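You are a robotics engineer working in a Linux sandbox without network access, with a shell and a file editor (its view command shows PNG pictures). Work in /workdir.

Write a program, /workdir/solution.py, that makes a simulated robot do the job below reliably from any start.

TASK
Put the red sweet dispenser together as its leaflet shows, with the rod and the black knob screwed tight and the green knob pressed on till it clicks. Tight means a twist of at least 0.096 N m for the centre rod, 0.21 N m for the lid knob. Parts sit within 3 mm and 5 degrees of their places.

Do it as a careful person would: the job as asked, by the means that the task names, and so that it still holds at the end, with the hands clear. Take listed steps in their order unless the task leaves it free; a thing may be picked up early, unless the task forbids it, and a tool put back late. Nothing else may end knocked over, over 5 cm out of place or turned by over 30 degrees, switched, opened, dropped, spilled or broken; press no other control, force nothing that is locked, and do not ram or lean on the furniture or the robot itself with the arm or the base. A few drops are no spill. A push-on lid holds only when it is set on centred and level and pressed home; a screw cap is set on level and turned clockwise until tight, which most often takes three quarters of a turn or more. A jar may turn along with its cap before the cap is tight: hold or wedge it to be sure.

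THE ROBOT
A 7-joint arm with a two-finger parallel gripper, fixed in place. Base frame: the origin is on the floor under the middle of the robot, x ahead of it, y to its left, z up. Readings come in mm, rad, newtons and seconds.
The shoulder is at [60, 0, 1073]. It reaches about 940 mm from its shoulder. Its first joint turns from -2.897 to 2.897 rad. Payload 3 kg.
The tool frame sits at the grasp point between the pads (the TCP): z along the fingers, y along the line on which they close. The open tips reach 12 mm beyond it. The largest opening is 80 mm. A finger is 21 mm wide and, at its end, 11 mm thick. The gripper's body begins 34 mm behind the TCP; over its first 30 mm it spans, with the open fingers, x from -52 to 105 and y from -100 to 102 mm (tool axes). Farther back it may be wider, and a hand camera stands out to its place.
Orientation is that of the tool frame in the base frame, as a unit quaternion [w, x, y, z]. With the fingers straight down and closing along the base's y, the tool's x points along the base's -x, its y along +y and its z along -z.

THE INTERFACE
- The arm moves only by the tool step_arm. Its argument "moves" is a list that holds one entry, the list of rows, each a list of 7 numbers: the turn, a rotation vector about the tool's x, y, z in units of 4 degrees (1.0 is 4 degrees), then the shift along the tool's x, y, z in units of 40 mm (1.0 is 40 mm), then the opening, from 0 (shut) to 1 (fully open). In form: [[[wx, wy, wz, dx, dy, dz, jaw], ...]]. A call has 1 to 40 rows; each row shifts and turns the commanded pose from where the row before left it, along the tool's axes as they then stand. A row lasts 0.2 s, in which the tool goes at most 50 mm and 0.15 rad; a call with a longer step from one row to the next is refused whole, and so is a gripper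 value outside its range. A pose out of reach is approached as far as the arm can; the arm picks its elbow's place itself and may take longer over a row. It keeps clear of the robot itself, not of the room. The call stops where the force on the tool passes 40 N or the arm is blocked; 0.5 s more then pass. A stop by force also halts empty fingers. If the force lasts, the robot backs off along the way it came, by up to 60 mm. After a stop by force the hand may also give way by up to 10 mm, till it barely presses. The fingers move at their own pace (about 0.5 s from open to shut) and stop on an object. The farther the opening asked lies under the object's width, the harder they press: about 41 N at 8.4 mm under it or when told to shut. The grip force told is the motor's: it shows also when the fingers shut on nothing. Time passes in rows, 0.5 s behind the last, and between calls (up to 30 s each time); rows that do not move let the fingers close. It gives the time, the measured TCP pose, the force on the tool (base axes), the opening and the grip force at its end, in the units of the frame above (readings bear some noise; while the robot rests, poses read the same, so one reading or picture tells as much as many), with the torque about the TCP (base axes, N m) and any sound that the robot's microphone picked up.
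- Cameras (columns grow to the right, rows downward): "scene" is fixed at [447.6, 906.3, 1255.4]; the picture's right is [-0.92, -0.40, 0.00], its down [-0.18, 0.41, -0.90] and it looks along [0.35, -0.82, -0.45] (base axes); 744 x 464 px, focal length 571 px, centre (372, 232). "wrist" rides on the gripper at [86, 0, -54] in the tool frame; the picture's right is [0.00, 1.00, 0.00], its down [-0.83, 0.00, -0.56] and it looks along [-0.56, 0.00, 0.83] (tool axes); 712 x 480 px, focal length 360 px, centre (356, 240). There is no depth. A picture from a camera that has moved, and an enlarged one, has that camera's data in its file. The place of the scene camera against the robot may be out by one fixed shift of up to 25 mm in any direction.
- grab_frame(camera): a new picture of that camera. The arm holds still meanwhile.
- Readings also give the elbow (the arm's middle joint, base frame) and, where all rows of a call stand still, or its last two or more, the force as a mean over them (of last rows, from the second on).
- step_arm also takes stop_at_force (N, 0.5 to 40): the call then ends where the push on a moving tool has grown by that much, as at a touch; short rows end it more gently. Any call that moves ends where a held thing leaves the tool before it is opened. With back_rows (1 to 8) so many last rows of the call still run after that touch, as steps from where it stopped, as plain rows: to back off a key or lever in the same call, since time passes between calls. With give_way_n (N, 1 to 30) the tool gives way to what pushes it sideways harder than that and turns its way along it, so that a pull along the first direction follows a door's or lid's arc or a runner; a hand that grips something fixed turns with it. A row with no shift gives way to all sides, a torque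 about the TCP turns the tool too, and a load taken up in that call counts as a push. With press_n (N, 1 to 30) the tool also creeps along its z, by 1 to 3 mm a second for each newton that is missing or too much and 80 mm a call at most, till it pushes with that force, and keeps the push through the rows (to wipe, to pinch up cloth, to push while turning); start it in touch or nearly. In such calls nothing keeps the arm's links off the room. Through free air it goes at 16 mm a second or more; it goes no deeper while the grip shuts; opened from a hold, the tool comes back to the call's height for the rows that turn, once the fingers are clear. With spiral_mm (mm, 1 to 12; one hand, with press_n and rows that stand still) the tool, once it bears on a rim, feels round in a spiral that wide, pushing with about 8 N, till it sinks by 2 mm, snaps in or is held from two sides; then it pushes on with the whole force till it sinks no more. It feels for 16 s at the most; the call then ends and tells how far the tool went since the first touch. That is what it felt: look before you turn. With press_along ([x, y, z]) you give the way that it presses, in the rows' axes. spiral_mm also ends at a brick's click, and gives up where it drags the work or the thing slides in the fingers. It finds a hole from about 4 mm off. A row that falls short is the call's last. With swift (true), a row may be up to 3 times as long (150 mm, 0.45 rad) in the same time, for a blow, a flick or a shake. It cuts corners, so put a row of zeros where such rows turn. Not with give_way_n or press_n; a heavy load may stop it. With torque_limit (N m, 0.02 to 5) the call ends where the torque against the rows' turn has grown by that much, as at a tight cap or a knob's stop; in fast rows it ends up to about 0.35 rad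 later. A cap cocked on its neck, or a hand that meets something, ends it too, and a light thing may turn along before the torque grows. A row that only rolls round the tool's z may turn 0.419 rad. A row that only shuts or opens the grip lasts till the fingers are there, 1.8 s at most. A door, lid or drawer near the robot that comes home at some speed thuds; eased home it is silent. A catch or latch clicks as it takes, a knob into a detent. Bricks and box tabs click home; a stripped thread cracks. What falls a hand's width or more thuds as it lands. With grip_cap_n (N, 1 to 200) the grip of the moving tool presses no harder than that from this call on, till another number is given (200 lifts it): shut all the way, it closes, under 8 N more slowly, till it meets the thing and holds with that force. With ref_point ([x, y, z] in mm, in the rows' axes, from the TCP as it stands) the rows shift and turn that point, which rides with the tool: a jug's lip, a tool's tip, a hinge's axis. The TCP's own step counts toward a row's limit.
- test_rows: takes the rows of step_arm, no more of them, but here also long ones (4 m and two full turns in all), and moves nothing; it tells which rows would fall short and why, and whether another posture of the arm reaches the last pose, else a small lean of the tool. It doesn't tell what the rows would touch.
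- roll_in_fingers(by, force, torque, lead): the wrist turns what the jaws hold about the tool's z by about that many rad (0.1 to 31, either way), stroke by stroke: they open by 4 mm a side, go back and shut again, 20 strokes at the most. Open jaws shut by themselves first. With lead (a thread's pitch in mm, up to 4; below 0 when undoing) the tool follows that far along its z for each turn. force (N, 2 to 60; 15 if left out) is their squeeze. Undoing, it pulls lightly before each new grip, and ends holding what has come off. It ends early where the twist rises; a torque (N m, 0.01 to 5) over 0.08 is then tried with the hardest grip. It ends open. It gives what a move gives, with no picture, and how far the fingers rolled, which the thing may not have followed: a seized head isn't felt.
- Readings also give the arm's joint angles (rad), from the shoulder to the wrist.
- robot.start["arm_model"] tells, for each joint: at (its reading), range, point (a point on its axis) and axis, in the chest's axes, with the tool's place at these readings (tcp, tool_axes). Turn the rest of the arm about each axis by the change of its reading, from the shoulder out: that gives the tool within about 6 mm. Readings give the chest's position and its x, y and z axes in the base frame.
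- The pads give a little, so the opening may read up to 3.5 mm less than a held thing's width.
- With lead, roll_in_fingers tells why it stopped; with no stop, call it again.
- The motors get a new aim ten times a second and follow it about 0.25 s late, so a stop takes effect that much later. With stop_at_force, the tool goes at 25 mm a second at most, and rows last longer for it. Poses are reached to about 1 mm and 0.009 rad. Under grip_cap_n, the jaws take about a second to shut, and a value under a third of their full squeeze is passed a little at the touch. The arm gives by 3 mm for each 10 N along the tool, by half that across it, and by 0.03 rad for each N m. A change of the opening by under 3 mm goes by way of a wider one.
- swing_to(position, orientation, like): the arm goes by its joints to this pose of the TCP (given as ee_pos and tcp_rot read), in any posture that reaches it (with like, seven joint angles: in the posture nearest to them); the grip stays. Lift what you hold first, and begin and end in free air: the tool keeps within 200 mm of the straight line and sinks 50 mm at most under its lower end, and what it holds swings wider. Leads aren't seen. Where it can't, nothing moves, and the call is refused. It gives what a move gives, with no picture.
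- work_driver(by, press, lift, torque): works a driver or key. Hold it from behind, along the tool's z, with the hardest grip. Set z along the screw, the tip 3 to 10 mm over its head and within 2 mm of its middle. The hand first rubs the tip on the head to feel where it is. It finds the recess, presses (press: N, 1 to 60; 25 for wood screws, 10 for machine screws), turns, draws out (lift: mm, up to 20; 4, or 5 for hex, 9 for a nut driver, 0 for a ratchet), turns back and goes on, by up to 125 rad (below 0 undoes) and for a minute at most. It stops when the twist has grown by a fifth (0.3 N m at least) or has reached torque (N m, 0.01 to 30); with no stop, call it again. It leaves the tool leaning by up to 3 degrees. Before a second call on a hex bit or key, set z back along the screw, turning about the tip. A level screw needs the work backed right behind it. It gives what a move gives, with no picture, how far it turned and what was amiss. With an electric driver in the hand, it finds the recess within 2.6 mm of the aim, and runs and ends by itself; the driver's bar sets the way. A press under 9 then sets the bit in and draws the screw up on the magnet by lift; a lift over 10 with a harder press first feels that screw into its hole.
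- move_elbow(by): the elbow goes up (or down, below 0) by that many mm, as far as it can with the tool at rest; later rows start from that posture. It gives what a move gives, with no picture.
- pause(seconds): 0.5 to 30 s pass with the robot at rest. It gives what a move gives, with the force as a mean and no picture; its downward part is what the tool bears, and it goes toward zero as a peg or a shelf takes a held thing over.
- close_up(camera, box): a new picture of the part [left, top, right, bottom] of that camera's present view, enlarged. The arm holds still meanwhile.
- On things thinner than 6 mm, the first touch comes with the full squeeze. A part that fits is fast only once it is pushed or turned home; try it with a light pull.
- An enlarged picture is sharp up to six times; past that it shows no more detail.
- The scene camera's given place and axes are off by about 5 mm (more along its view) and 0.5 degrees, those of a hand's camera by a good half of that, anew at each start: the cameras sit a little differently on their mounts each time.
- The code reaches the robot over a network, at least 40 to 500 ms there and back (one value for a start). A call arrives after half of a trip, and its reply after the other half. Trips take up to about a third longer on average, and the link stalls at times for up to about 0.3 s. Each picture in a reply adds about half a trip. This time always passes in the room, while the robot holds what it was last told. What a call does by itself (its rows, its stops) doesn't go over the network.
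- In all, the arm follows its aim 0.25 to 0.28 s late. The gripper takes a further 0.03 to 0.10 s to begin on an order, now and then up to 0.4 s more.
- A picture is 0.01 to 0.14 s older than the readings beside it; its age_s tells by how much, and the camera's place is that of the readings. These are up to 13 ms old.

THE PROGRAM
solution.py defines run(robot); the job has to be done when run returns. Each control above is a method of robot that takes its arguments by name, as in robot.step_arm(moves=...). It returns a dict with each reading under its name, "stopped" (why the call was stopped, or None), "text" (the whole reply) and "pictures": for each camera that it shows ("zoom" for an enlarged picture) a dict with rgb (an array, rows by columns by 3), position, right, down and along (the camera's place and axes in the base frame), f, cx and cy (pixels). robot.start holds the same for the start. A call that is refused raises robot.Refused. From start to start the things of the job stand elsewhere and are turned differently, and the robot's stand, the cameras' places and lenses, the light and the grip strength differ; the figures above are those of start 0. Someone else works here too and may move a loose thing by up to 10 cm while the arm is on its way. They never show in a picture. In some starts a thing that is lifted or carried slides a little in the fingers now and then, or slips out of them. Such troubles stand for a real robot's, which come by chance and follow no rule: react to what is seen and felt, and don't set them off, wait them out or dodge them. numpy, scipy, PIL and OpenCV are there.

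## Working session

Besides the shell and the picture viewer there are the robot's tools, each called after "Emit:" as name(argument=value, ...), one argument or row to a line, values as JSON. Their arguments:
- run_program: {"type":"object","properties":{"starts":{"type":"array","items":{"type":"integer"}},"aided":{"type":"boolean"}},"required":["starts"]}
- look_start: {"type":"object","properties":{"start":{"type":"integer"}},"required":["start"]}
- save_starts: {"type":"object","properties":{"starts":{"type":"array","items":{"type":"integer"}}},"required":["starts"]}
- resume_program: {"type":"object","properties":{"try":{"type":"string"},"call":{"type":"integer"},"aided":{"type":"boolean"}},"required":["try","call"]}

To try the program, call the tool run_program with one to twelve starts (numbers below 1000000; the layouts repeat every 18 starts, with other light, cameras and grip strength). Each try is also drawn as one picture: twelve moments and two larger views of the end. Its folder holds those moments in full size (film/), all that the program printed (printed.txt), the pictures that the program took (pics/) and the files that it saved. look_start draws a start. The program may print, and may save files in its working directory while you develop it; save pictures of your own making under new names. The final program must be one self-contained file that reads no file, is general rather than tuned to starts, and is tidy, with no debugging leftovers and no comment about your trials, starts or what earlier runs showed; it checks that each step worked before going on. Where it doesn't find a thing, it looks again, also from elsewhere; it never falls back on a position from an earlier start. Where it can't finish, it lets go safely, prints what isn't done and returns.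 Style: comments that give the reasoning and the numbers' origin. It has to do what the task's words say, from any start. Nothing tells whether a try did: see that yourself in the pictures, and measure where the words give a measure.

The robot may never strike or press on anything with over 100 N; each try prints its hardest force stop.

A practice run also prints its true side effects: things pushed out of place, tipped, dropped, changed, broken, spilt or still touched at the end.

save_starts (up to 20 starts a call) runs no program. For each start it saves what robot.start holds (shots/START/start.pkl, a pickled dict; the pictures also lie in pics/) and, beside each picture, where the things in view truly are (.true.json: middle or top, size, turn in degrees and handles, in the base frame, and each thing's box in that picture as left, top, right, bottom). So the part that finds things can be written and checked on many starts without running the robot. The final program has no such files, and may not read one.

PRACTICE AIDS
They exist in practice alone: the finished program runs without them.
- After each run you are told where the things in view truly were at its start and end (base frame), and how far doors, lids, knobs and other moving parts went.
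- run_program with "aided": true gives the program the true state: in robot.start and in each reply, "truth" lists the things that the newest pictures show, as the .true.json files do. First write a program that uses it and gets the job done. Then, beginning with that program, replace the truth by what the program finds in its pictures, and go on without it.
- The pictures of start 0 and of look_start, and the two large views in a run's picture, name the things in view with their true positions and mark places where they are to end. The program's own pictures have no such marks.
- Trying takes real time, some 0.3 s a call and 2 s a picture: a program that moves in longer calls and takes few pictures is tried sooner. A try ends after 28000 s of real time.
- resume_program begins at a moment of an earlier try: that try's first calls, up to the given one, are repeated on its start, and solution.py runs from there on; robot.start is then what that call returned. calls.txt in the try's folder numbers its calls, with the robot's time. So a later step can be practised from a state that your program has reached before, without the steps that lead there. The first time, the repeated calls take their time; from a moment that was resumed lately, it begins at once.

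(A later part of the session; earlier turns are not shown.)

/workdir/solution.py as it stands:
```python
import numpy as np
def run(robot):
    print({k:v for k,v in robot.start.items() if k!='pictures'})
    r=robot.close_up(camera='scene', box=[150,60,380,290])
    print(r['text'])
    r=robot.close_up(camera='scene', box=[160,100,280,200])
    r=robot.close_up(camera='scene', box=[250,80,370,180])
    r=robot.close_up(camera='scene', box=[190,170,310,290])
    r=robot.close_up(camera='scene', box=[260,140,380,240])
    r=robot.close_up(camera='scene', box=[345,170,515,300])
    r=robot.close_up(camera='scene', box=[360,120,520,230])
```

View /workdir/my/m_scene0.png

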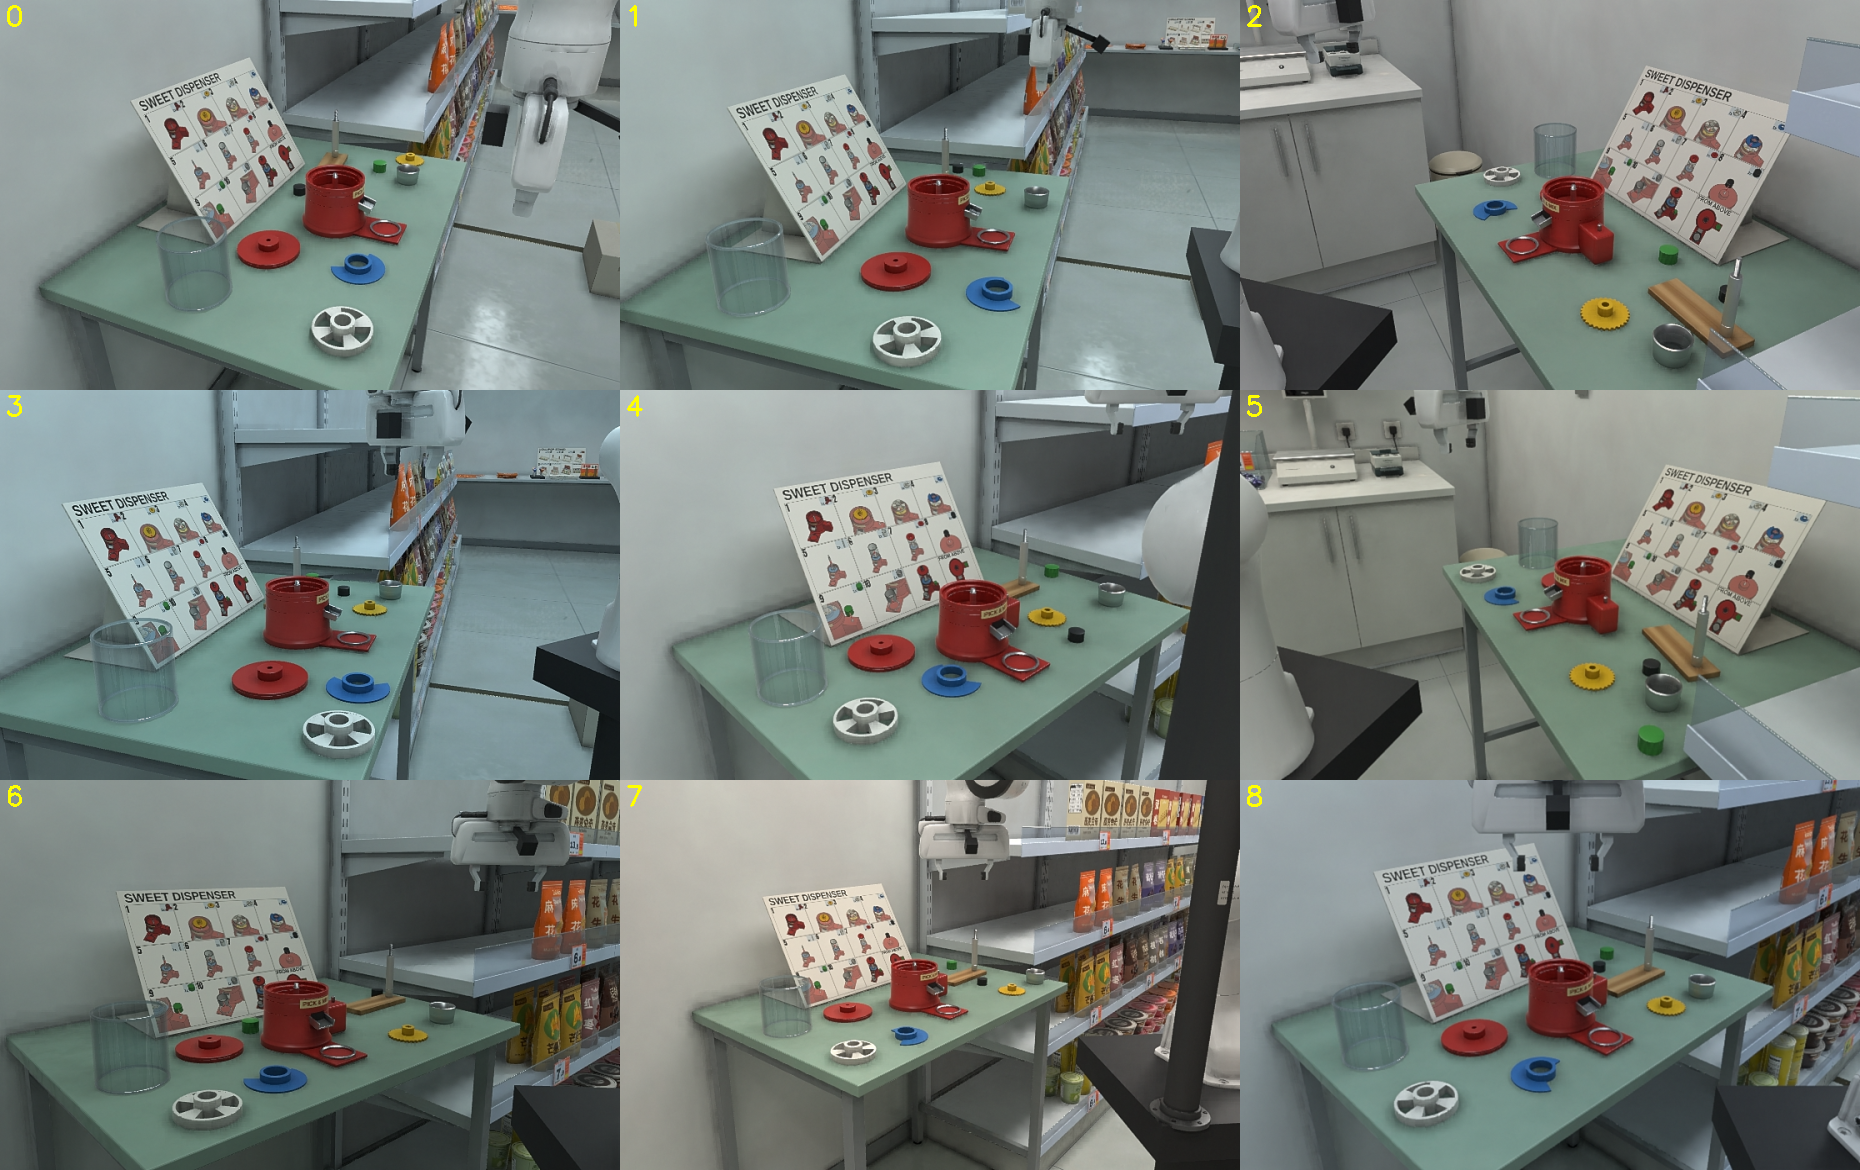

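View /workdir/my/m_scene1.png

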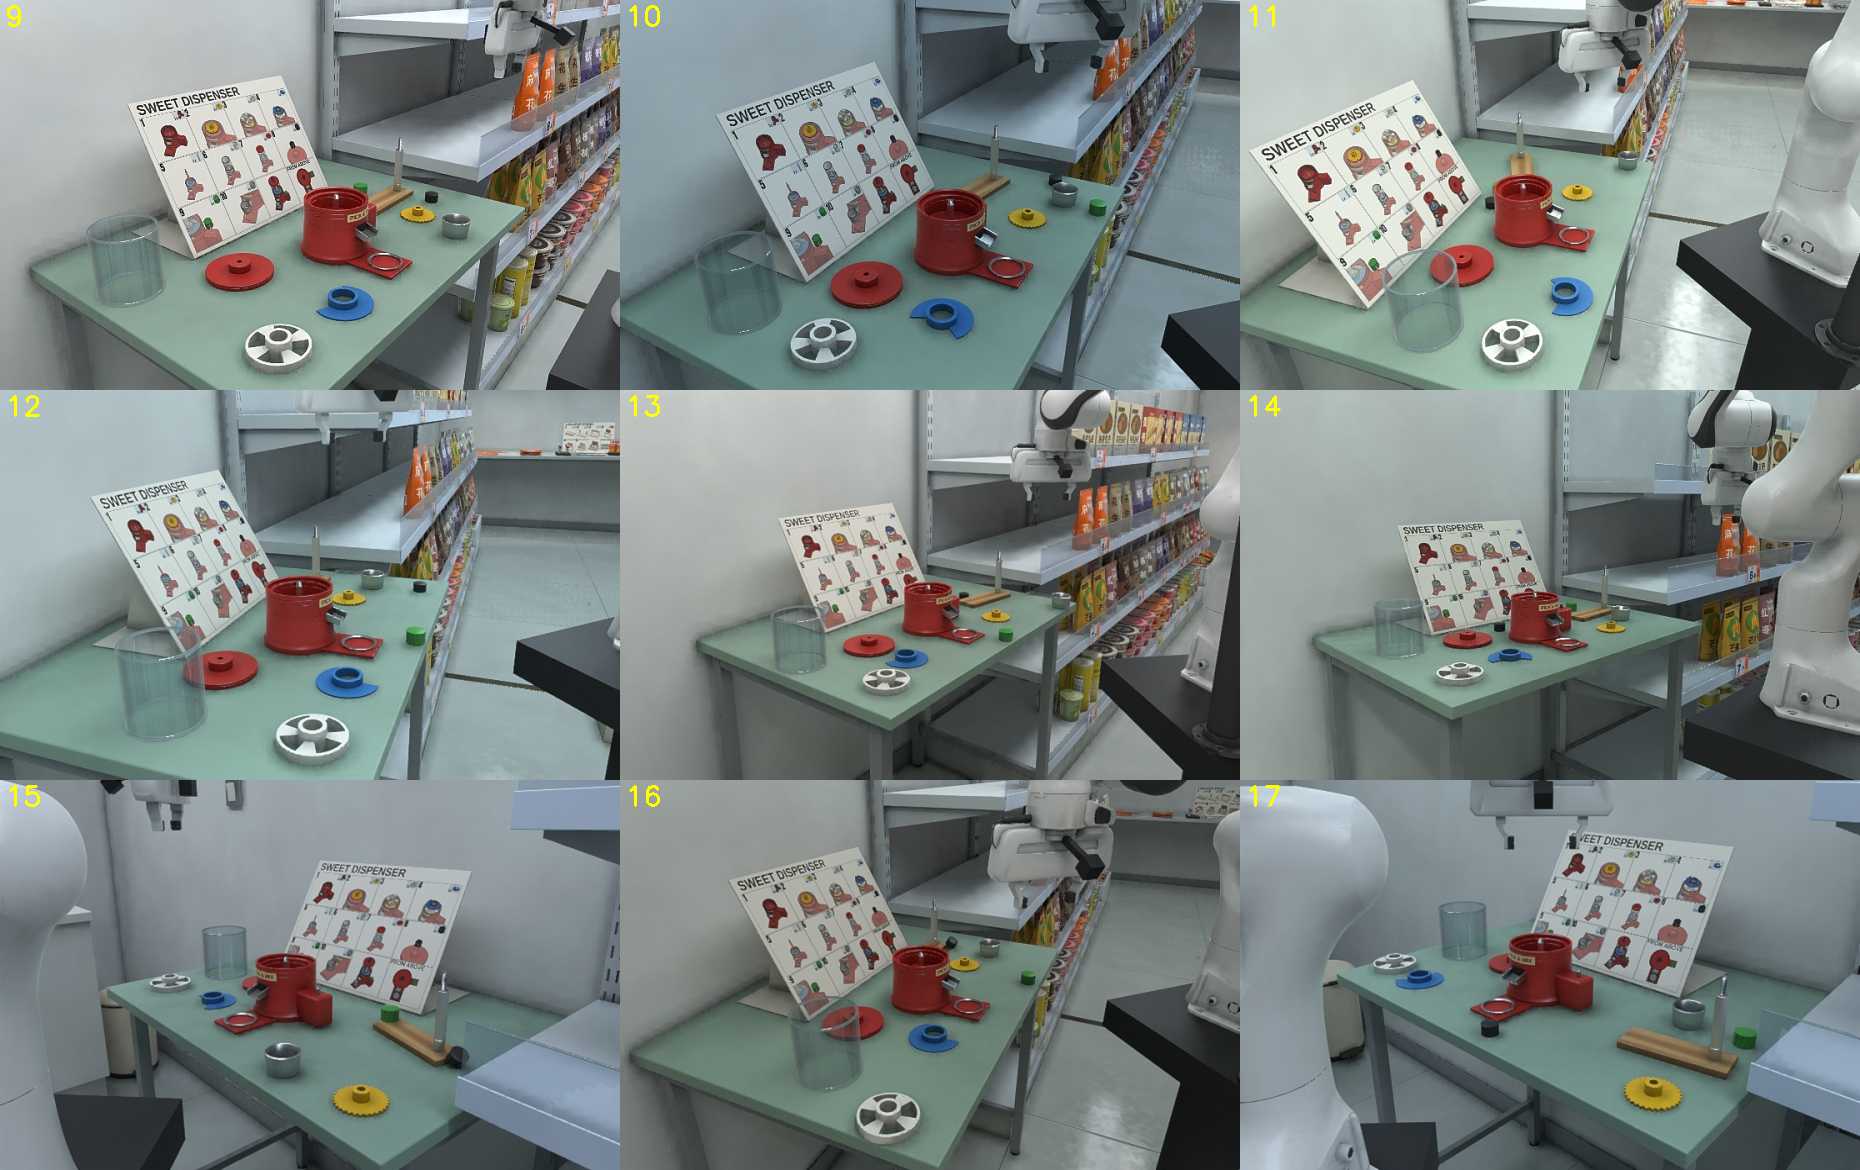

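View /workdir/my/m_wrist0.png

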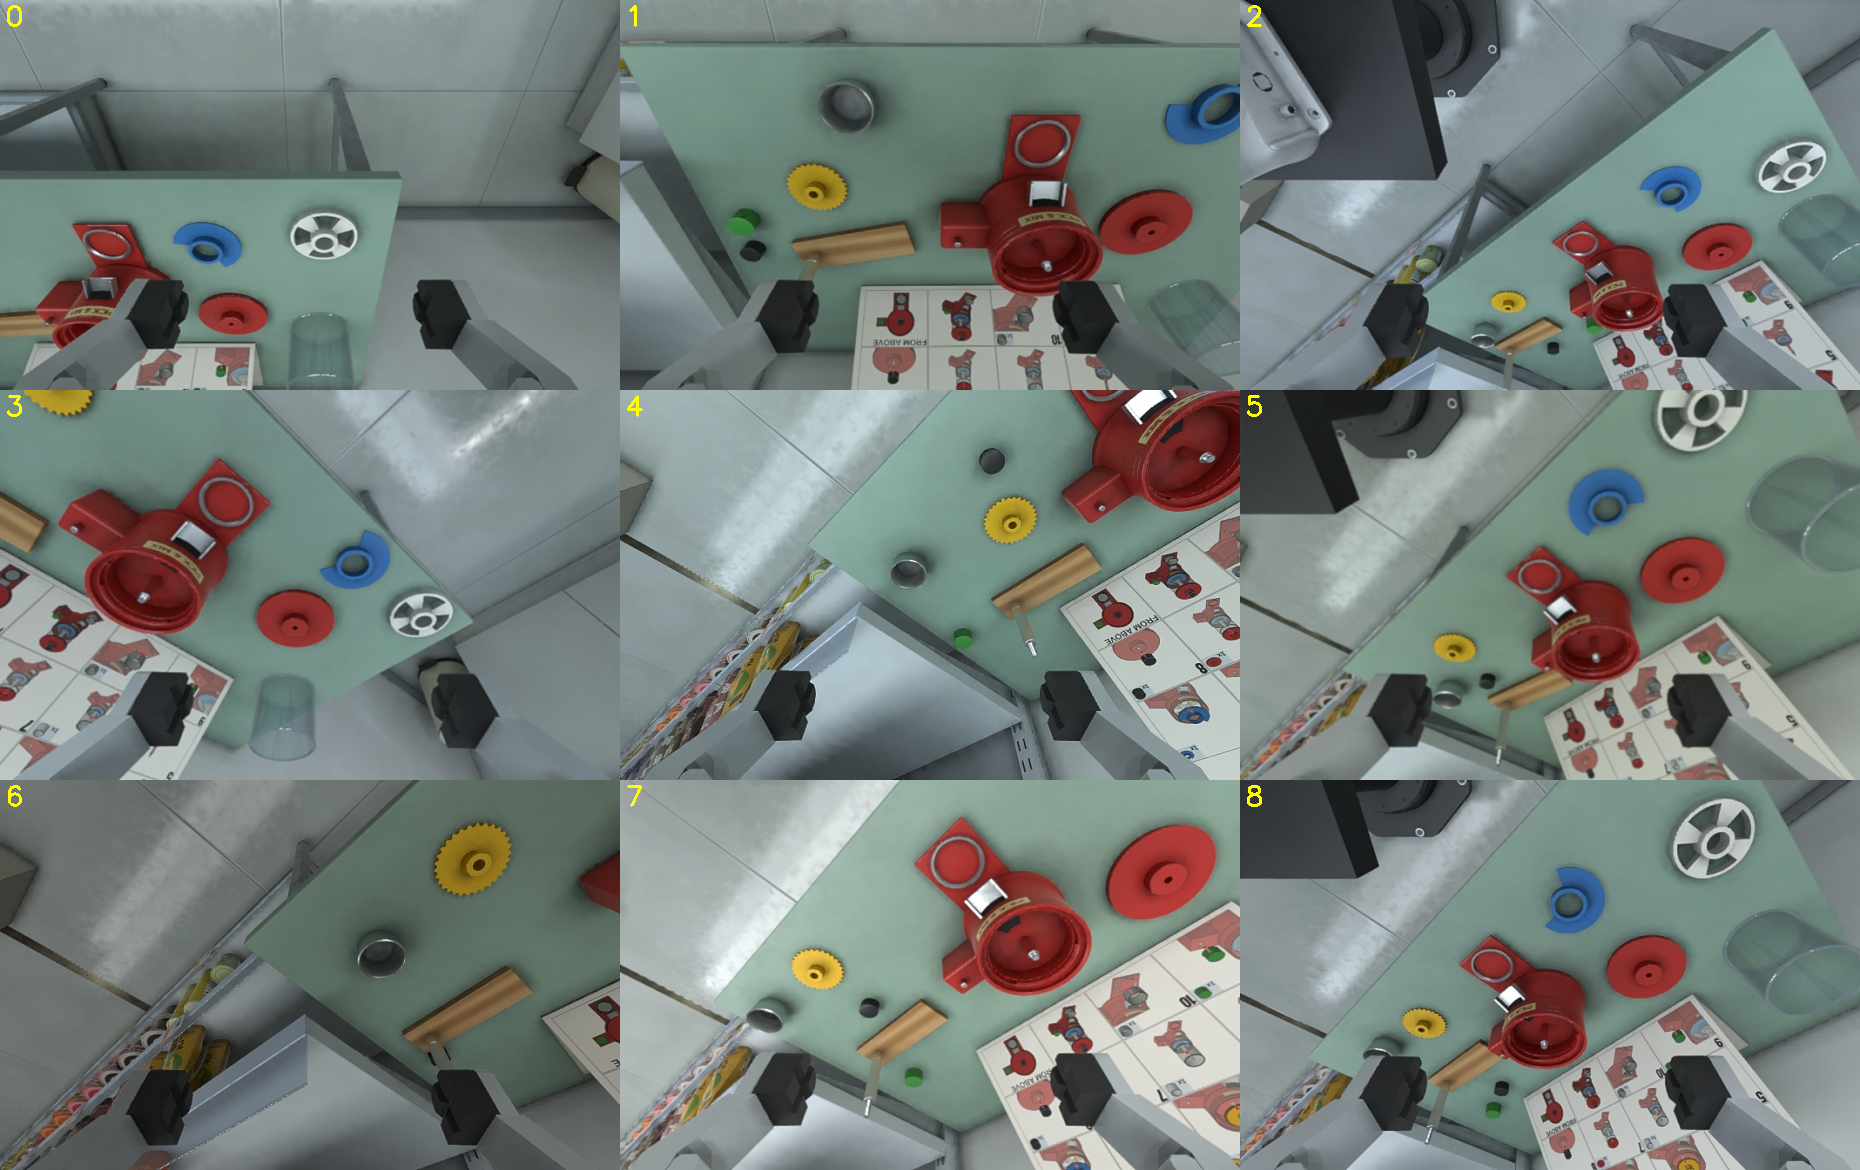

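```bash
cd /workdir; python3 - <<'E'
import json
for s in range(18):
    t={x['name']:x for c in ['scene','wrist'] for x in json.load(open(f'shots/{s}/pics/000_{c}.true.json'))['things']}
    print(s,[(n,x['centre'],x['yaw'],x['tilt']) for n,x in t.items() if 'base' in n or 'leaf' in n or 'board' in n or x['tilt']])
print(json.load(open(f'shots/12/pics/000_scene.true.json'))['things'][-3:])
E
cat > my/lib0.py <<'E'
import numpy as np
from scipy.spatial.transform import Rotation as Rot
def pose(r):
    w,x,y,z=r['tcp_rot']
    return np.array(r['ee_pos'],float), Rot.from_quat([x,y,z,w]).as_matrix()
def down(yaw,pitch=0):
    R=np.array([[-1,0,0],[0,1,0],[0,0,-1.]])
    return Rot.from_euler('z',yaw,degrees=True).as_matrix()@R@Rot.from_euler('y',pitch,degrees=True).as_matrix()
class A:
    def __init__(s,robot):
        s.robot=robot; s.r=robot.start; s.jaw=min(1,s.r['grip_width']/80) if s.r['grip_force']<3 else 0
        if s.jaw>0.98: s.jaw=1
    def rows(s,p,R,step=40,turn=0.12,n=None):
        p0,R0=pose(s.r); p=np.array(p,float)
        rv=Rot.from_matrix(R0.T@R).as_rotvec()
        n=n or max(1,int(np.ceil(max(np.linalg.norm(p-p0)/step,np.linalg.norm(rv)/turn))))
        out=[];Rc=R0
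        for i in range(n):
            d=Rc.T@(p-p0)/n
            out.append([*map(float,np.degrees(rv/n)/4),*map(float,d/40),s.jaw])
            Rc=Rc@Rot.from_rotvec(rv/n).as_matrix()
        return out
    def go(s,p,R=None,step=40,turn=0.12,**k):
        if R is None: R=pose(s.r)[1]
        rows=s.rows(p,R,step,turn)
        for i in range(0,len(rows),40):
            s.r=s.robot.step_arm(moves=[rows[i:i+40]],**k)
            if s.r['stopped']: break
        pp,RR=pose(s.r)
        print('go',np.round(p,1),'err',np.round(pp-p,1),np.round(Rot.from_matrix(RR@R.T).as_rotvec(degrees=True),2),'F',s.r['force'],'w',s.r['grip_width'],s.r['stopped'],list(s.r.get('pictures',{})))
        return s.r
    def grip(s,j,**k):
        s.jaw=j
        s.r=s.robot.step_arm(moves=[[[0,0,0,0,0,0,j]]*3],**k)
        print('grip',j,s.r['grip_width'],s.r['grip_force'],s.r['force'])
    def aim(s,pt,dist,yaw,pitch=0):
        R=down(yaw,pitch)
        cam=np.array(pt,float)-dist*(R@np.array([-.5625,0,.8268]))
        return s.go(cam-R@np.array([86,0,-54.]),R)
    def zoom(s,pt,rad):
        f=s.robot.grab_frame(camera='wrist')['pictures']['wrist']
        d=np.array(pt)-f['position']; z=d@f['along']
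        u=f['cx']+f['f']*(d@f['right'])/z; v=f['cy']+f['f']*(d@f['down'])/z; h=f['f']*rad/z
        b=[max(0,u-h*1.48),max(0,v-h),min(712,u+h*1.48),min(480,v+h)]
        return s.robot.close_up(camera='wrist',box=[int(x) for x in b])
E
cat my/lib0.py > solution.py; cat >> solution.py <<'E'
def run(robot):
    a=A(robot)
    a.go([462,0,1080])
    a.aim([880,31,870],340,0,-25)
    print(a.r['text'])
    robot.grab_frame(camera='wrist')
    for y in [60,160,260]:
        for x in [130,240,350,460]:
            robot.close_up(camera='wrist',box=[x,y,x+150,y+110])
E
```

```text
0 []
1 [('dispenser base', [594.0, 31.0, 795.0], -90.0, 0), ('peg board', [699.0, -182.0, 754.0], -77.0, 0)]
2 []
3 [('dispenser base', [477.0, -363.0, 795.0], -135.0, 0)]
4 [('dispenser base', [504.0, 194.0, 795.0], -45.0, 0)]
5 [('dispenser base', [327.0, 513.0, 795.0], -45.0, 0)]
6 [('peg board', [605.0, 397.0, 754.0], -42.0, 0), ('dispenser base', [327.0, 513.0, 795.0], -45.0, 0)]
7 [('dispenser base', [398.0, 513.0, 795.0], -45.0, 0)]
8 [('dispenser base', [363.0, 407.0, 795.0], -45.0, 0)]
9 [('peg board', [633.0, -155.0, 754.0], -90.0, 0)]
10 [('dispenser base', [398.0, 442.0, 795.0], -45.0, 0), ('peg board', [633.0, 351.0, 754.0], -54.0, 0)]
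11 [('dispenser base', [327.0, 442.0, 795.0], -45.0, 0), ('peg board', [610.0, 377.0, 754.0], -20.0, 0)]
12 [('dispenser base', [327.0, 513.0, 795.0], -45.0, 0), ('dispenser leaflet', [564.0, 684.0, 873.0], -44.0, 0), ('peg board', [591.0, 423.0, 754.0], -41.0, 0)]
13 [('peg board', [620.0, 357.0, 754.0], -55.0, 0), ('dispenser base', [398.0, 513.0, 795.0], -45.0, 0)]
14 []
15 [('lid knob', [555.0, 336.0, 756.0], -45.0, 31), ('dispenser base', [257.0, 513.0, 795.0], -45.0, 0)]
16 [('lid knob', [564.0, 412.0, 756.0], 58.0, 31), ('dispenser base', [292.0, 548.0, 795.0], -45.0, 0)]
17 [('dispenser base', [513.0, -257.0, 795.0], -135.0, 0), ('peg board', [317.0, -466.0, 754.0], -125.0, 0), ('dispenser leaflet', [736.0, -450.0, 873.0], -136.0, 0)]
[{'name': 'dispenser base', 'centre': [327.0, 513.0, 795.0], 'size': [180.0, 210.0, 111.0], 'yaw': -45.0, 'tilt': 0, 'foot_top_z': [740.0, 851.0], 'box': [316, 221, 460, 320]}, {'name': 'dispenser leaflet', 'centre': [564.0, 684.0, 873.0], 'size': [420.0, 193.0, 265.0], 'yaw': -44.0, 'tilt': 0, 'foot_top_z': [740.0, 1005.0], 'box': [108, 95, 334, 322]}, {'name': 'peg board', 'centre': [591.0, 423.0, 754.0], 'size': [170.0, 60.0, 28.0], 'yaw': -41.0, 'tilt': 0, 'foot_top_z': [740.0, 768.0], 'box': [368, 219, 397, 227]}]
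```

Emit:
run_program(
  starts=[1],
  aided=true,
)

```text
start 1: the program ran to its end; ended at 5 s after 15 calls; force stops 0; side effects: none; picture: runs/003_start1/film.png
truly, at the start (base frame, mm): drive gear middle [592.0, -215.0, 750.0], turned 85.0 degrees; portion wheel middle [565.0, 394.0, 753.0], turned -167.0 degrees; guard plate middle [489.0, 240.0, 747.0], turned 118.0 degrees; dispenser drum middle [834.0, 360.0, 795.0], turned -113.0 degrees; dispenser lid middle [653.0, 223.0, 752.0], turned -124.0 degrees; catch cup middle [474.0, -155.0, 757.0], turned 50.0 degrees; centre rod middle [712.0, -238.0, 816.0], turned -77.0 degrees; lid knob middle [706.0, -330.0, 750.0], turned 166.0 degrees; turning knob middle [646.0, -322.0, 752.0], turned -113.0 degrees; dispenser base middle [594.0, 31.0, 795.0], turned -90.0 degrees; peg board middle [699.0, -182.0, 754.0], turned -77.0 degrees
truly, at the end (base frame, mm): drive gear middle [592.0, -215.0, 750.0], turned 85.0 degrees; portion wheel middle [565.0, 394.0, 753.0], turned -167.0 degrees; guard plate middle [489.0, 240.0, 747.0], turned 118.0 degrees; dispenser drum middle [834.0, 360.0, 795.0], turned -113.0 degrees; dispenser lid middle [653.0, 223.0, 752.0], turned -124.0 degrees; catch cup middle [474.0, -155.0, 757.0], turned 50.0 degrees; centre rod middle [712.0, -238.0, 816.0], turned -77.0 degrees; lid knob middle [706.0, -330.0, 750.0], turned 166.0 degrees; turning knob middle [646.0, -322.0, 752.0], turned -113.0 degrees; dispenser base middle [594.0, 31.0, 795.0], turned -90.0 degrees; dispenser leaflet middle [888.0, 28.0, 873.0], turned -89.0 degrees; peg board middle [699.0, -182.0, 754.0], turned -77.0 degrees
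go [ 462    0 1080] err [0.5 0.1 1.2] [-0.11  0.   -0.11] F [0.5, -0.1, 0.2] w 80.4 None []
go [ 688.6   31.  1031.4] err [-0.6  0.6 -1.2] [0.04 0.18 0.36] F [-0.4, 0.7, 0.0] w 80.4 None []
time: 3.0
ee_pos: [688.0, 31.6, 1030.2]
tcp_rot: [0.215, -0.003, 0.977, 0.001]
force: [-0.4, 0.7, 0.0]
moment: [0.0, 0.0, 0.0]
grip_width: 80.4
grip_force: 0.0
joint angles: [-0.068, 0.126, 0.119, 2.176, -0.079, 0.408, 0.106]
elbow: [182.6, 0.7, 1375.9]
joints allow a turn about the tool's z of: [1.92, -3.84]
chest position: [-0.1, 0.2, 1072.9]
chest axes: [[1.0, 0.0, 0.0001], [0.0, 1.0, 0.0], [-0.0001, 0.0, 1.0]]
```

```bash
cd /workdir; ls runs/003_start1/pics; cat runs/003_start1/calls.txt
```

```text
000_scene.json
000_scene.png
000_wrist.json
000_wrist.png
003_wrist.json
003_wrist.png
004_zoom.json
004_zoom.png
005_zoom.json
005_zoom.png
006_zoom.json
006_zoom.png
007_zoom.json
007_zoom.png
008_zoom.json
008_zoom.png
009_zoom.json
009_zoom.png
010_zoom.json
010_zoom.png
011_zoom.json
011_zoom.png
012_zoom.json
012_zoom.png
013_zoom.json
013_zoom.png
014_zoom.json
014_zoom.png
015_zoom.json
015_zoom.png
1 1.2 s step_arm
2 3.0 s step_arm
3 3.2 s grab_frame
4 3.4 s close_up
5 3.5 s close_up
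6 3.7 s close_up
7 3.9 s close_up
8 4.0 s close_up
9 4.2 s close_up
10 4.3 s close_up
11 4.5 s close_up
12 4.7 s close_up
13 4.8 s close_up
14 5.0 s close_up
15 5.2 s close_up
```

View /workdir/runs/003_start1/pics/001_wrist.png

```text
The path /workdir/runs/003_start1/pics/001_wrist.png does not exist. Please provide a valid path.
```

View /workdir/runs/003_start1/pics/003_wrist.png

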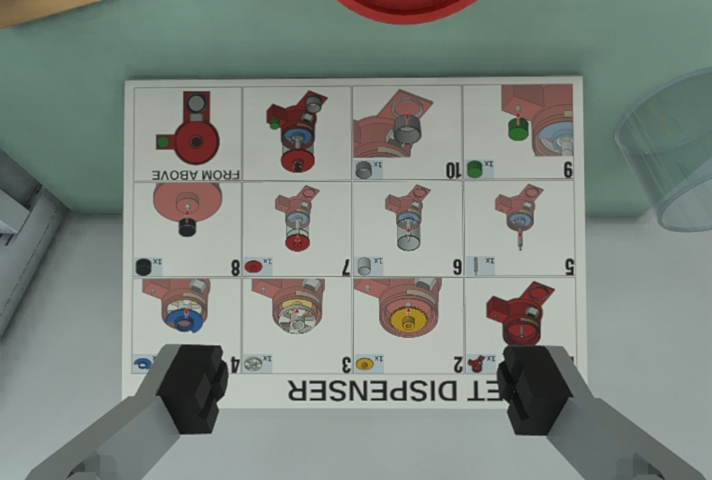

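```bash
cd /workdir; cat my/lib0.py > solution.py; cat >> solution.py <<'E'
def run(robot):
    a=A(robot)
    a.go([462,0,1080])
    a.aim([880,31,870],340,0,-25)
    for y in [276,180,85]:
        for x in [462,352,242,132]:
            robot.close_up(camera='wrist',box=[x-15,y-2,x+128,y+100])
    a.go([560,0,1050],down(0))
    B=np.array([630,46,830])
    for yaw,pitch in [(0,0),(0,30),(70,10),(-70,10)]:
        a.aim(B,220,yaw,pitch)
        a.zoom(B,75)
    a.go([500,0,1000],down(0))
    for n,p,r in [('gear',[592,-215,750],45),('cup',[474,-155,757],40),('rod',[712,-238,816],80),('k',[676,-326,750],50),('plate',[489,240,747],55),('wheel',[565,394,753],55),('lid',[653,223,752],70),('drum',[834,360,795],90)]:
        a.go([p[0]-30,p[1],1000],down(0))
        a.aim(p,290 if n in('rod','drum','k') else 200,0,0)
        a.zoom(p,r)
        a.go([p[0]-30,p[1],1000],down(0))
E
```

```text
(no output)
```

Emit:
run_program(
  starts=[1],
  aided=true,
)

```text
start 1: the program ran to its end; ended at 60 s after 68 calls; force stops 3, the hardest at 44 N; side effects: none; picture: runs/004_start1/film.png
truly, at the start (base frame, mm): drive gear middle [592.0, -215.0, 750.0], turned 85.0 degrees; portion wheel middle [565.0, 394.0, 753.0], turned -167.0 degrees; guard plate middle [489.0, 240.0, 747.0], turned 118.0 degrees; dispenser drum middle [834.0, 360.0, 795.0], turned -113.0 degrees; dispenser lid middle [653.0, 223.0, 752.0], turned -124.0 degrees; catch cup middle [474.0, -155.0, 757.0], turned 50.0 degrees; centre rod middle [712.0, -238.0, 816.0], turned -77.0 degrees; lid knob middle [706.0, -330.0, 750.0], turned 166.0 degrees; turning knob middle [646.0, -322.0, 752.0], turned -113.0 degrees; dispenser base middle [594.0, 31.0, 795.0], turned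 -90.0 degrees; peg board middle [699.0, -182.0, 754.0], turned -77.0 degrees
truly, at the end (base frame, mm): drive gear middle [592.0, -215.0, 750.0], turned 85.0 degrees; portion wheel middle [565.0, 394.0, 753.0], turned -167.0 degrees; guard plate middle [489.0, 240.0, 747.0], turned 118.0 degrees; dispenser drum middle [834.0, 360.0, 795.0], turned -113.0 degrees; dispenser lid middle [653.0, 223.0, 752.0], turned -124.0 degrees; catch cup middle [474.0, -155.0, 757.0], turned 50.0 degrees; centre rod middle [712.0, -238.0, 816.0], turned -77.0 degrees; lid knob middle [706.0, -330.0, 750.0], turned 166.0 degrees; turning knob middle [646.0, -322.0, 752.0], turned -113.0 degrees; dispenser leaflet middle [888.0, 28.0, 873.0], turned -89.0 degrees; dispenser base middle [594.0, 31.0, 795.0], turned -90.0 degrees
0.11 -0.23  0.34] F [0.2, 0.3, -0.7] w 80.4 None []
go [ 444 -155 1000] err [-0.7  1.4 -0.1] [-0.11  0.   -0.23] F [-0.3, 0.3, -0.4] w 80.4 None []
go [ 447.5 -155.   868.4] err [ 0.  -0.1 -0.5] [ 0.11  0.34 -0.23] F [-0.4, 0.4, 0.3] w 80.4 None []
go [ 444 -155 1000] err [-1.3 -0.6 -0.7] [-0.11 -0.11  0.23] F [0.3, -0.6, -1.3] w 80.4 None []
go [ 682 -238 1000] err [1.2 1.  0.8] [0.   0.23 0.23] F [0.8, -0.6, 0.1] w 80.4 None []
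go [ 634.9 -238.  1001.8] err [-0.7  1.  -0.7] [ 0.11 -0.34 -0.23] F [0.2, -0.6, 0.2] w 80.4 None []
go [ 682 -238 1000] err [ 1.3 -0.3  1. ] [0.   0.11 0.23] F [-0.4, 0.0, -0.3] w 80.4 None []
go [ 646 -326 1000] err [16.8 41.   0.1] [-0.34  0.11 -0.11] F [0.5, 1.6, -0.4] w 80.4 stopped in row 3: the force on the tool passed its limit at 40 N (the readings are from after the stop); the commanded pose is now the measured one []
go [ 598.9 -326.   935.8] err [50.7 35.1 48.9] [-1.6   0.46  0.23] F [0.0, 0.5, -1.3] w 80.4 stopped in row 3: the force on the tool passed its limit at 40 N (the readings are from after the stop); the commanded pose is now the measured one []
go [ 646 -326 1000] err [  4.4  34.8 -14.6] [-2.06  0.    0.34] F [-1.2, 2.6, 0.5] w 80.4 stopped in row 1: the force on the tool passed its limit at 44 N (the readings are from after the stop); the commanded pose is now the measured one []
go [ 459  240 1000] err [-2.2 -1.   5.9] [0.46 0.11 0.  ] F [0.1, -0.9, -1.4] w 80.4 None []
go [462.5 240.  858.4] err [-0.5 -0.5  1.5] [0.57 0.11 0.11] F [-0.2, 1.1, -0.6] w 80.4 None []
go [ 459  240 1000] err [-0.6  0.7 -0.8] [-0.34  0.    0.23] F [0.4, -0.8, -0.7] w 80.4 None []
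go [ 535  394 1000] err [ 1.5  0.9 -0.4] [-0.11 -0.11  0.  ] F [0.1, -0.6, 0.2] w 80.4 None []
go [538.5 394.  864.4] err [-0.1  0.1  1.9] [ 0.11 -0.23  0.11] F [0.3, 0.2, -0.2] w 80.4 None []
go [ 535  394 1000] err [ 0.  -0.1 -1.1] [-0.11  0.34 -0.46] F [0.6, -0.4, -1.3] w 80.4 None []
go [ 623  223 1000] err [ 0.8 -0.3 -1. ] [0.34 0.   0.23] F [0.2, -0.1, 1.0] w 80.4 None []
go [626.5 223.  863.4] err [-0.1 -0.5  1.6] [ 0.23 -0.11  0.11] F [-0.7, 0.3, 0.4] w 80.4 None []
go [ 623  223 1000] err [ 0.7  0.5 -0.8] [-0.46  0.   -0.34] F [-0.4, -0.3, 0.3] w 80.4 None []
go [ 804  360 1000] err [-26.2 -19.2  -0.5] [0.11 0.   0.11] F [-0.6, -0.3, 0.1] w 80.4 None []
go [756.9 360.  980.8] err [-0.2  0.1  0.4] [-0.11  0.11  0.  ] F [-0.2, 0.4, 1.0] w 80.4 None []
go [ 804  360 1000] err [-32.5   0.1 -13.3] [0.11 0.   0.11] F [-0.7, 0.3, 0.6] w 80.4 None []
```

```bash
cd /workdir; cat > my/tile.py <<'E'
import sys,cv2,numpy as np
# tile.py out cols scale rot files...
out,cols,sc,rot=sys.argv[1],int(sys.argv[2]),float(sys.argv[3]),int(sys.argv[4])
ims=[]
for f in sys.argv[5:]:
    im=cv2.imread(f)
    if rot: im=im[::-1,::-1].copy()
    W,H=int(712*sc),int(480*sc)
    k=min(W/im.shape[1],H/im.shape[0])
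    im=cv2.resize(im,(int(im.shape[1]*k),int(im.shape[0]*k)),interpolation=cv2.INTER_AREA)
    c=np.zeros((H,W,3),np.uint8); c[:im.shape[0],:im.shape[1]]=im
    cv2.putText(c,f.split('/')[-1][:-4],(4,H-6),0,0.5,(0,255,255),1)
    ims.append(c)
while len(ims)%cols: ims.append(ims[0]*0)
cv2.imwrite(out,np.vstack([np.hstack(ims[i:i+cols]) for i in range(0,len(ims),cols)]))
E
P=runs/004_start1/pics; ls $P | grep png | tr '\n' ' '; python3 my/tile.py my/t1.png 3 0.9 1 $P/00[3-8]_zoom.png; python3 my/tile.py my/t2.png 3 0.9 1 $P/009_zoom.png $P/01[0-4]_zoom.png
```

```text
000_scene.png 000_wrist.png 003_zoom.png 004_zoom.png 005_zoom.png 006_zoom.png 007_zoom.png 008_zoom.png 009_zoom.png 010_zoom.png 011_zoom.png 012_zoom.png 013_zoom.png 014_zoom.png 018_wrist.png 019_zoom.png 021_wrist.png 022_zoom.png 025_wrist.png 026_zoom.png 029_wrist.png 030_zoom.png 035_wrist.png 036_zoom.png 040_wrist.png 041_zoom.png 046_wrist.png 047_zoom.png 052_wrist.png 053_zoom.png 058_wrist.png 059_zoom.png 064_wrist.png 065_zoom.png 069_wrist.png 070_zoom.png 075_wrist.png 076_zoom.png 
```

View /workdir/my/t1.png

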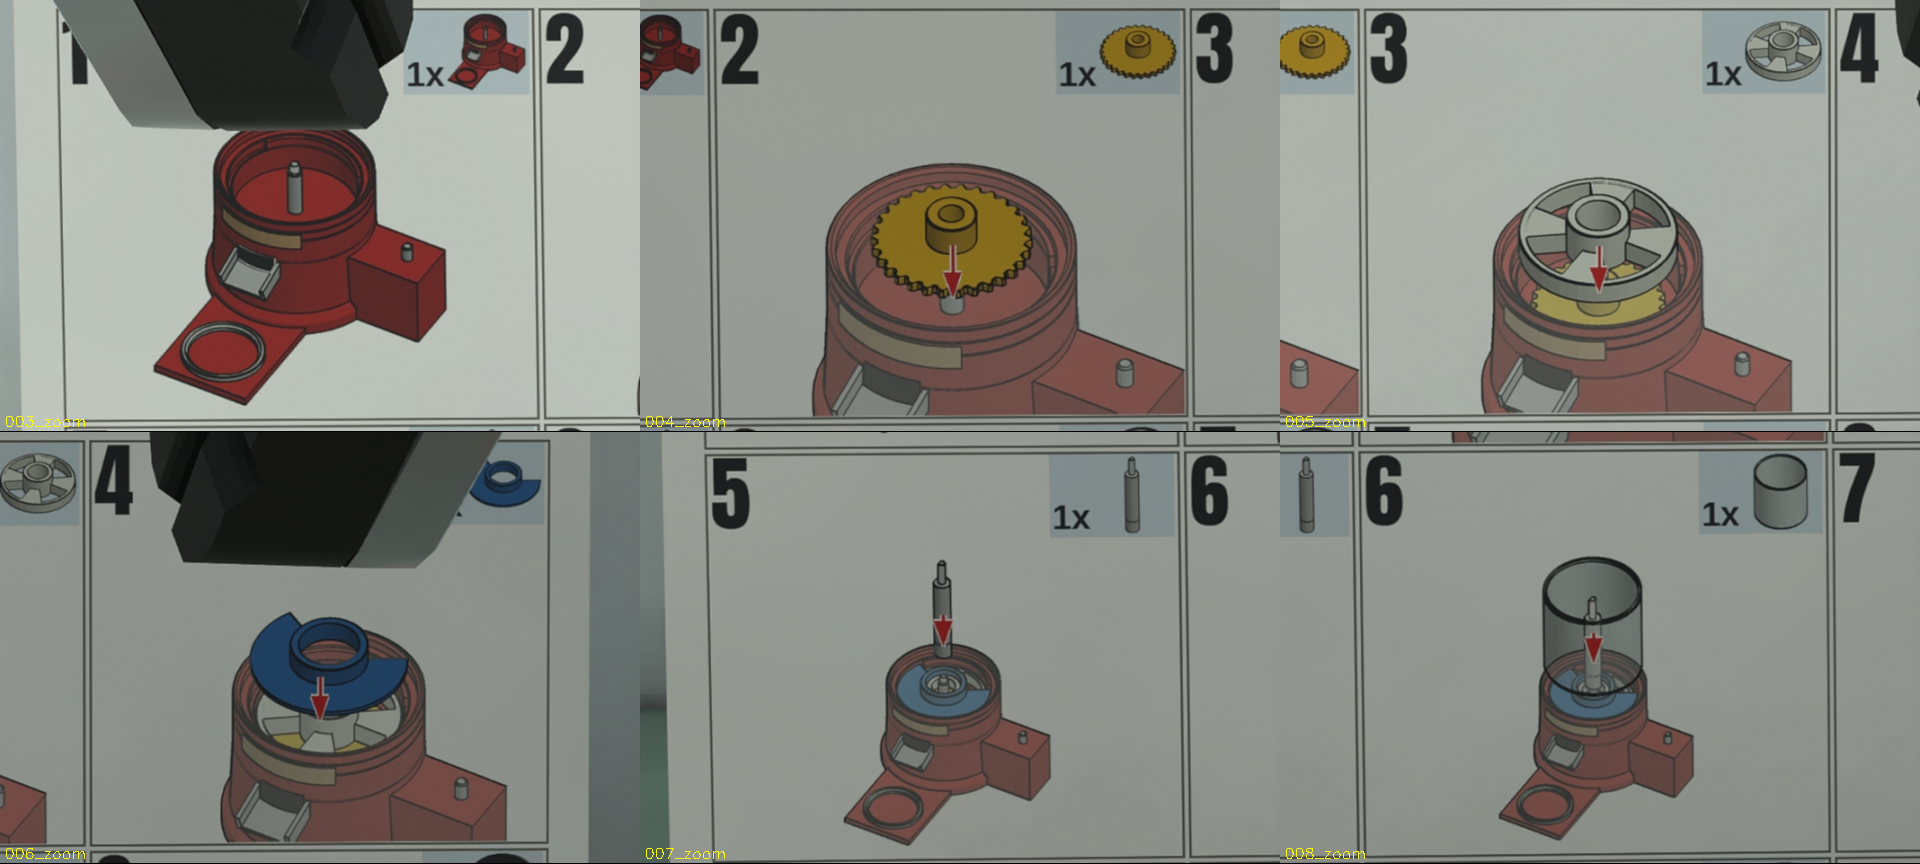

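View /workdir/my/t2.png

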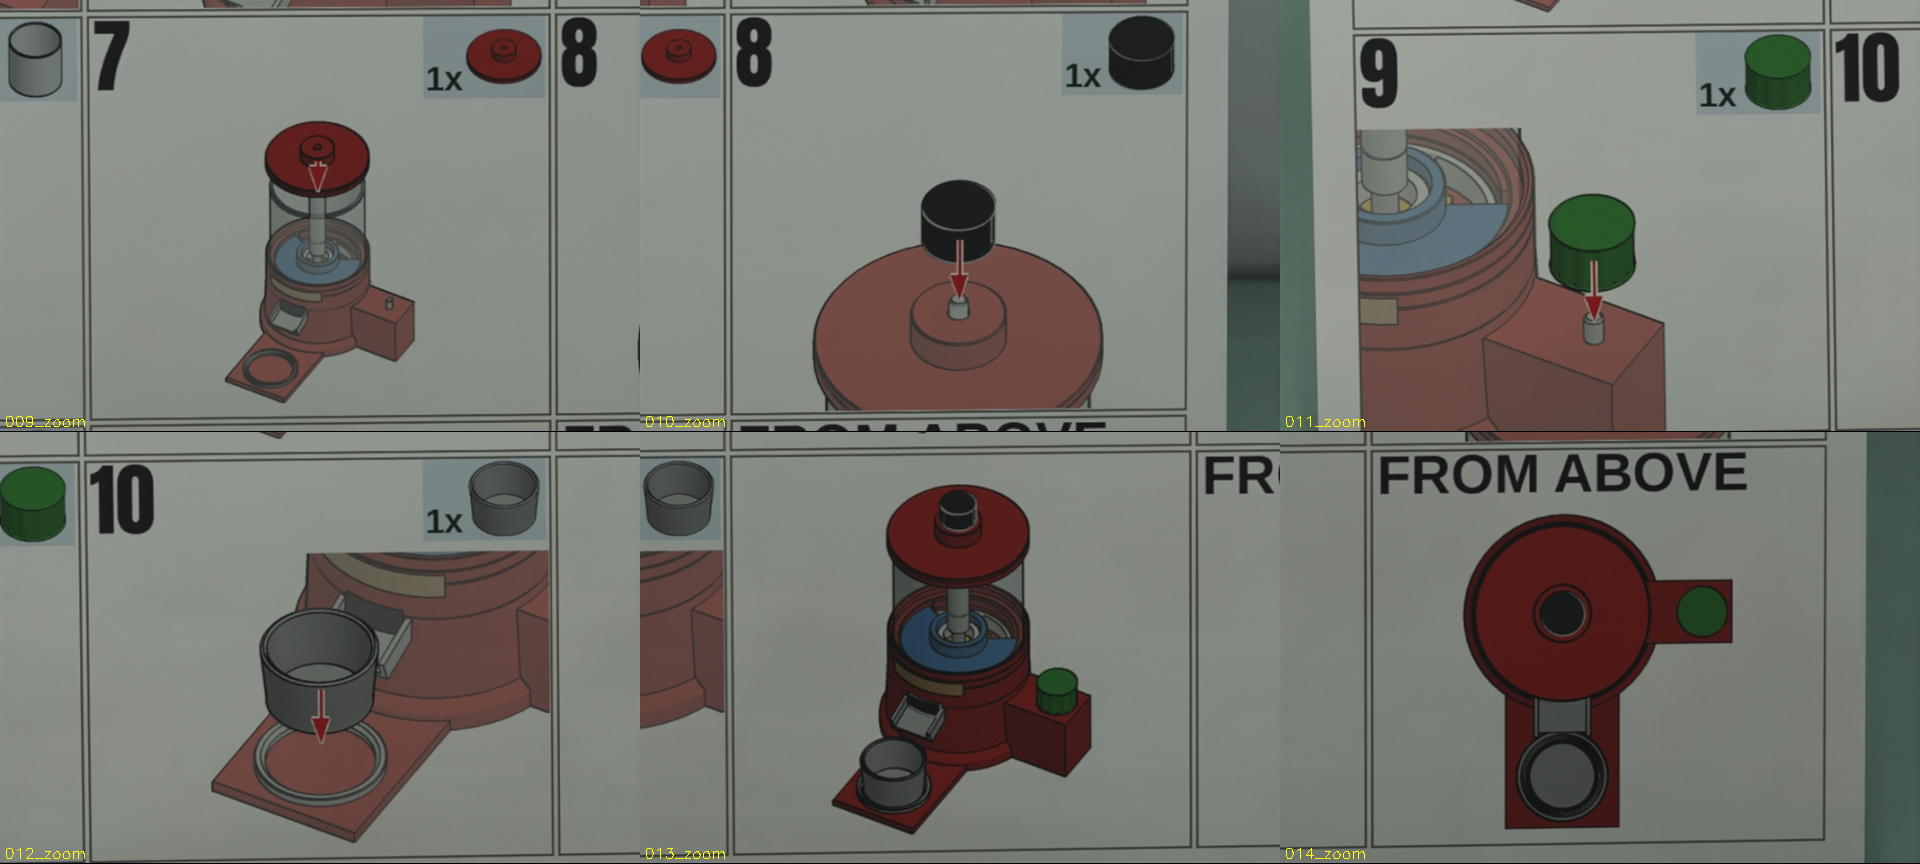

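View /workdir/runs/004_start1/film.png

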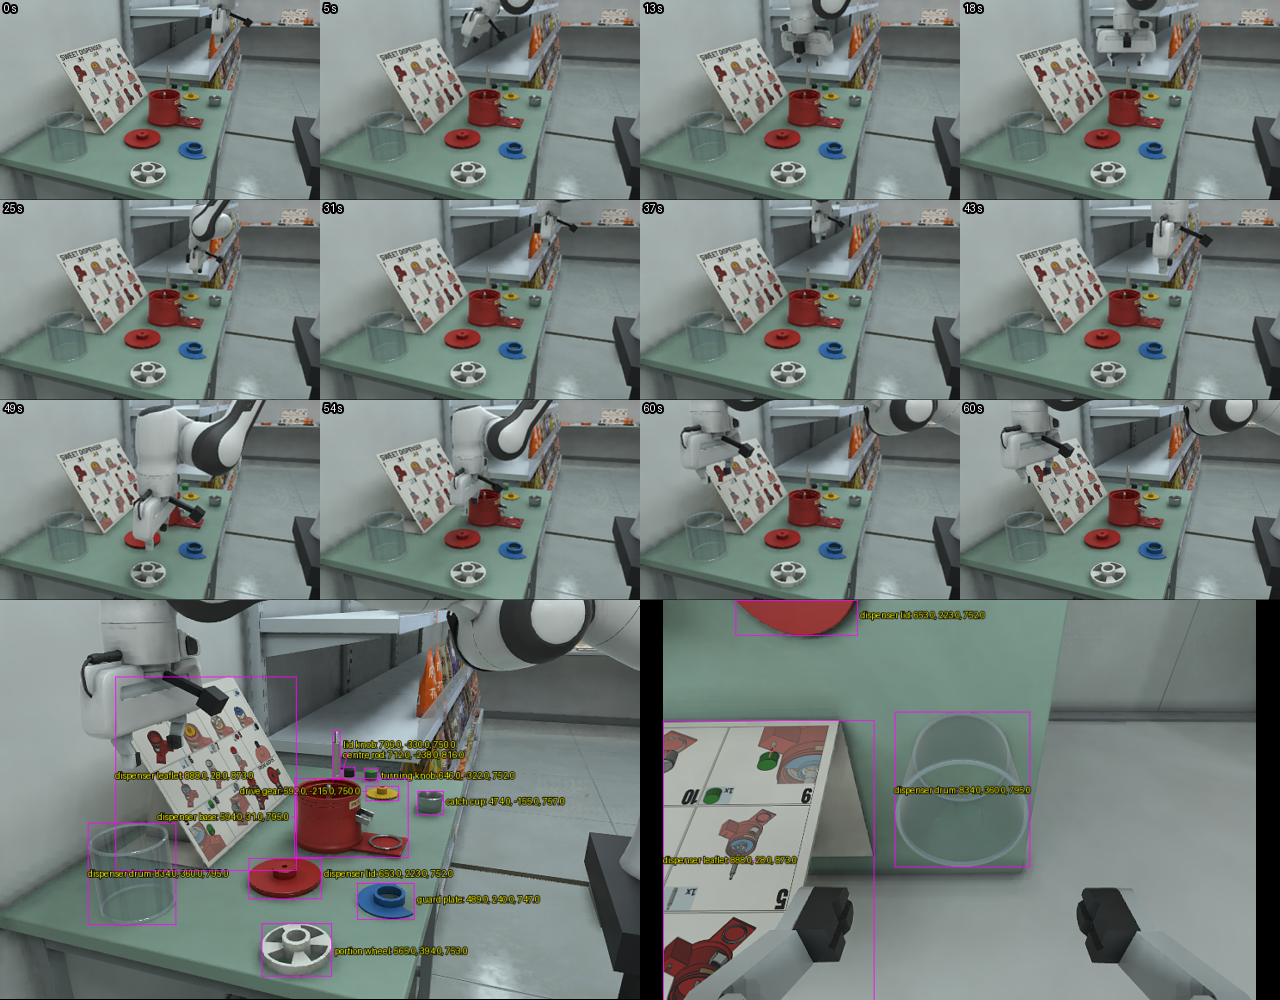

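```bash
cd /workdir; P=runs/004_start1/pics; python3 my/tile.py my/t1.png 2 1.2 0 $P/019_zoom.png $P/022_zoom.png $P/026_zoom.png $P/030_zoom.png; python3 my/tile.py my/t2.png 3 0.9 0 $P/036_zoom.png $P/041_zoom.png $P/047_zoom.png $P/052_wrist.png $P/053_zoom.png $P/059_zoom.png $P/065_zoom.png $P/070_zoom.png $P/076_zoom.png
```

```text
(no output)
```

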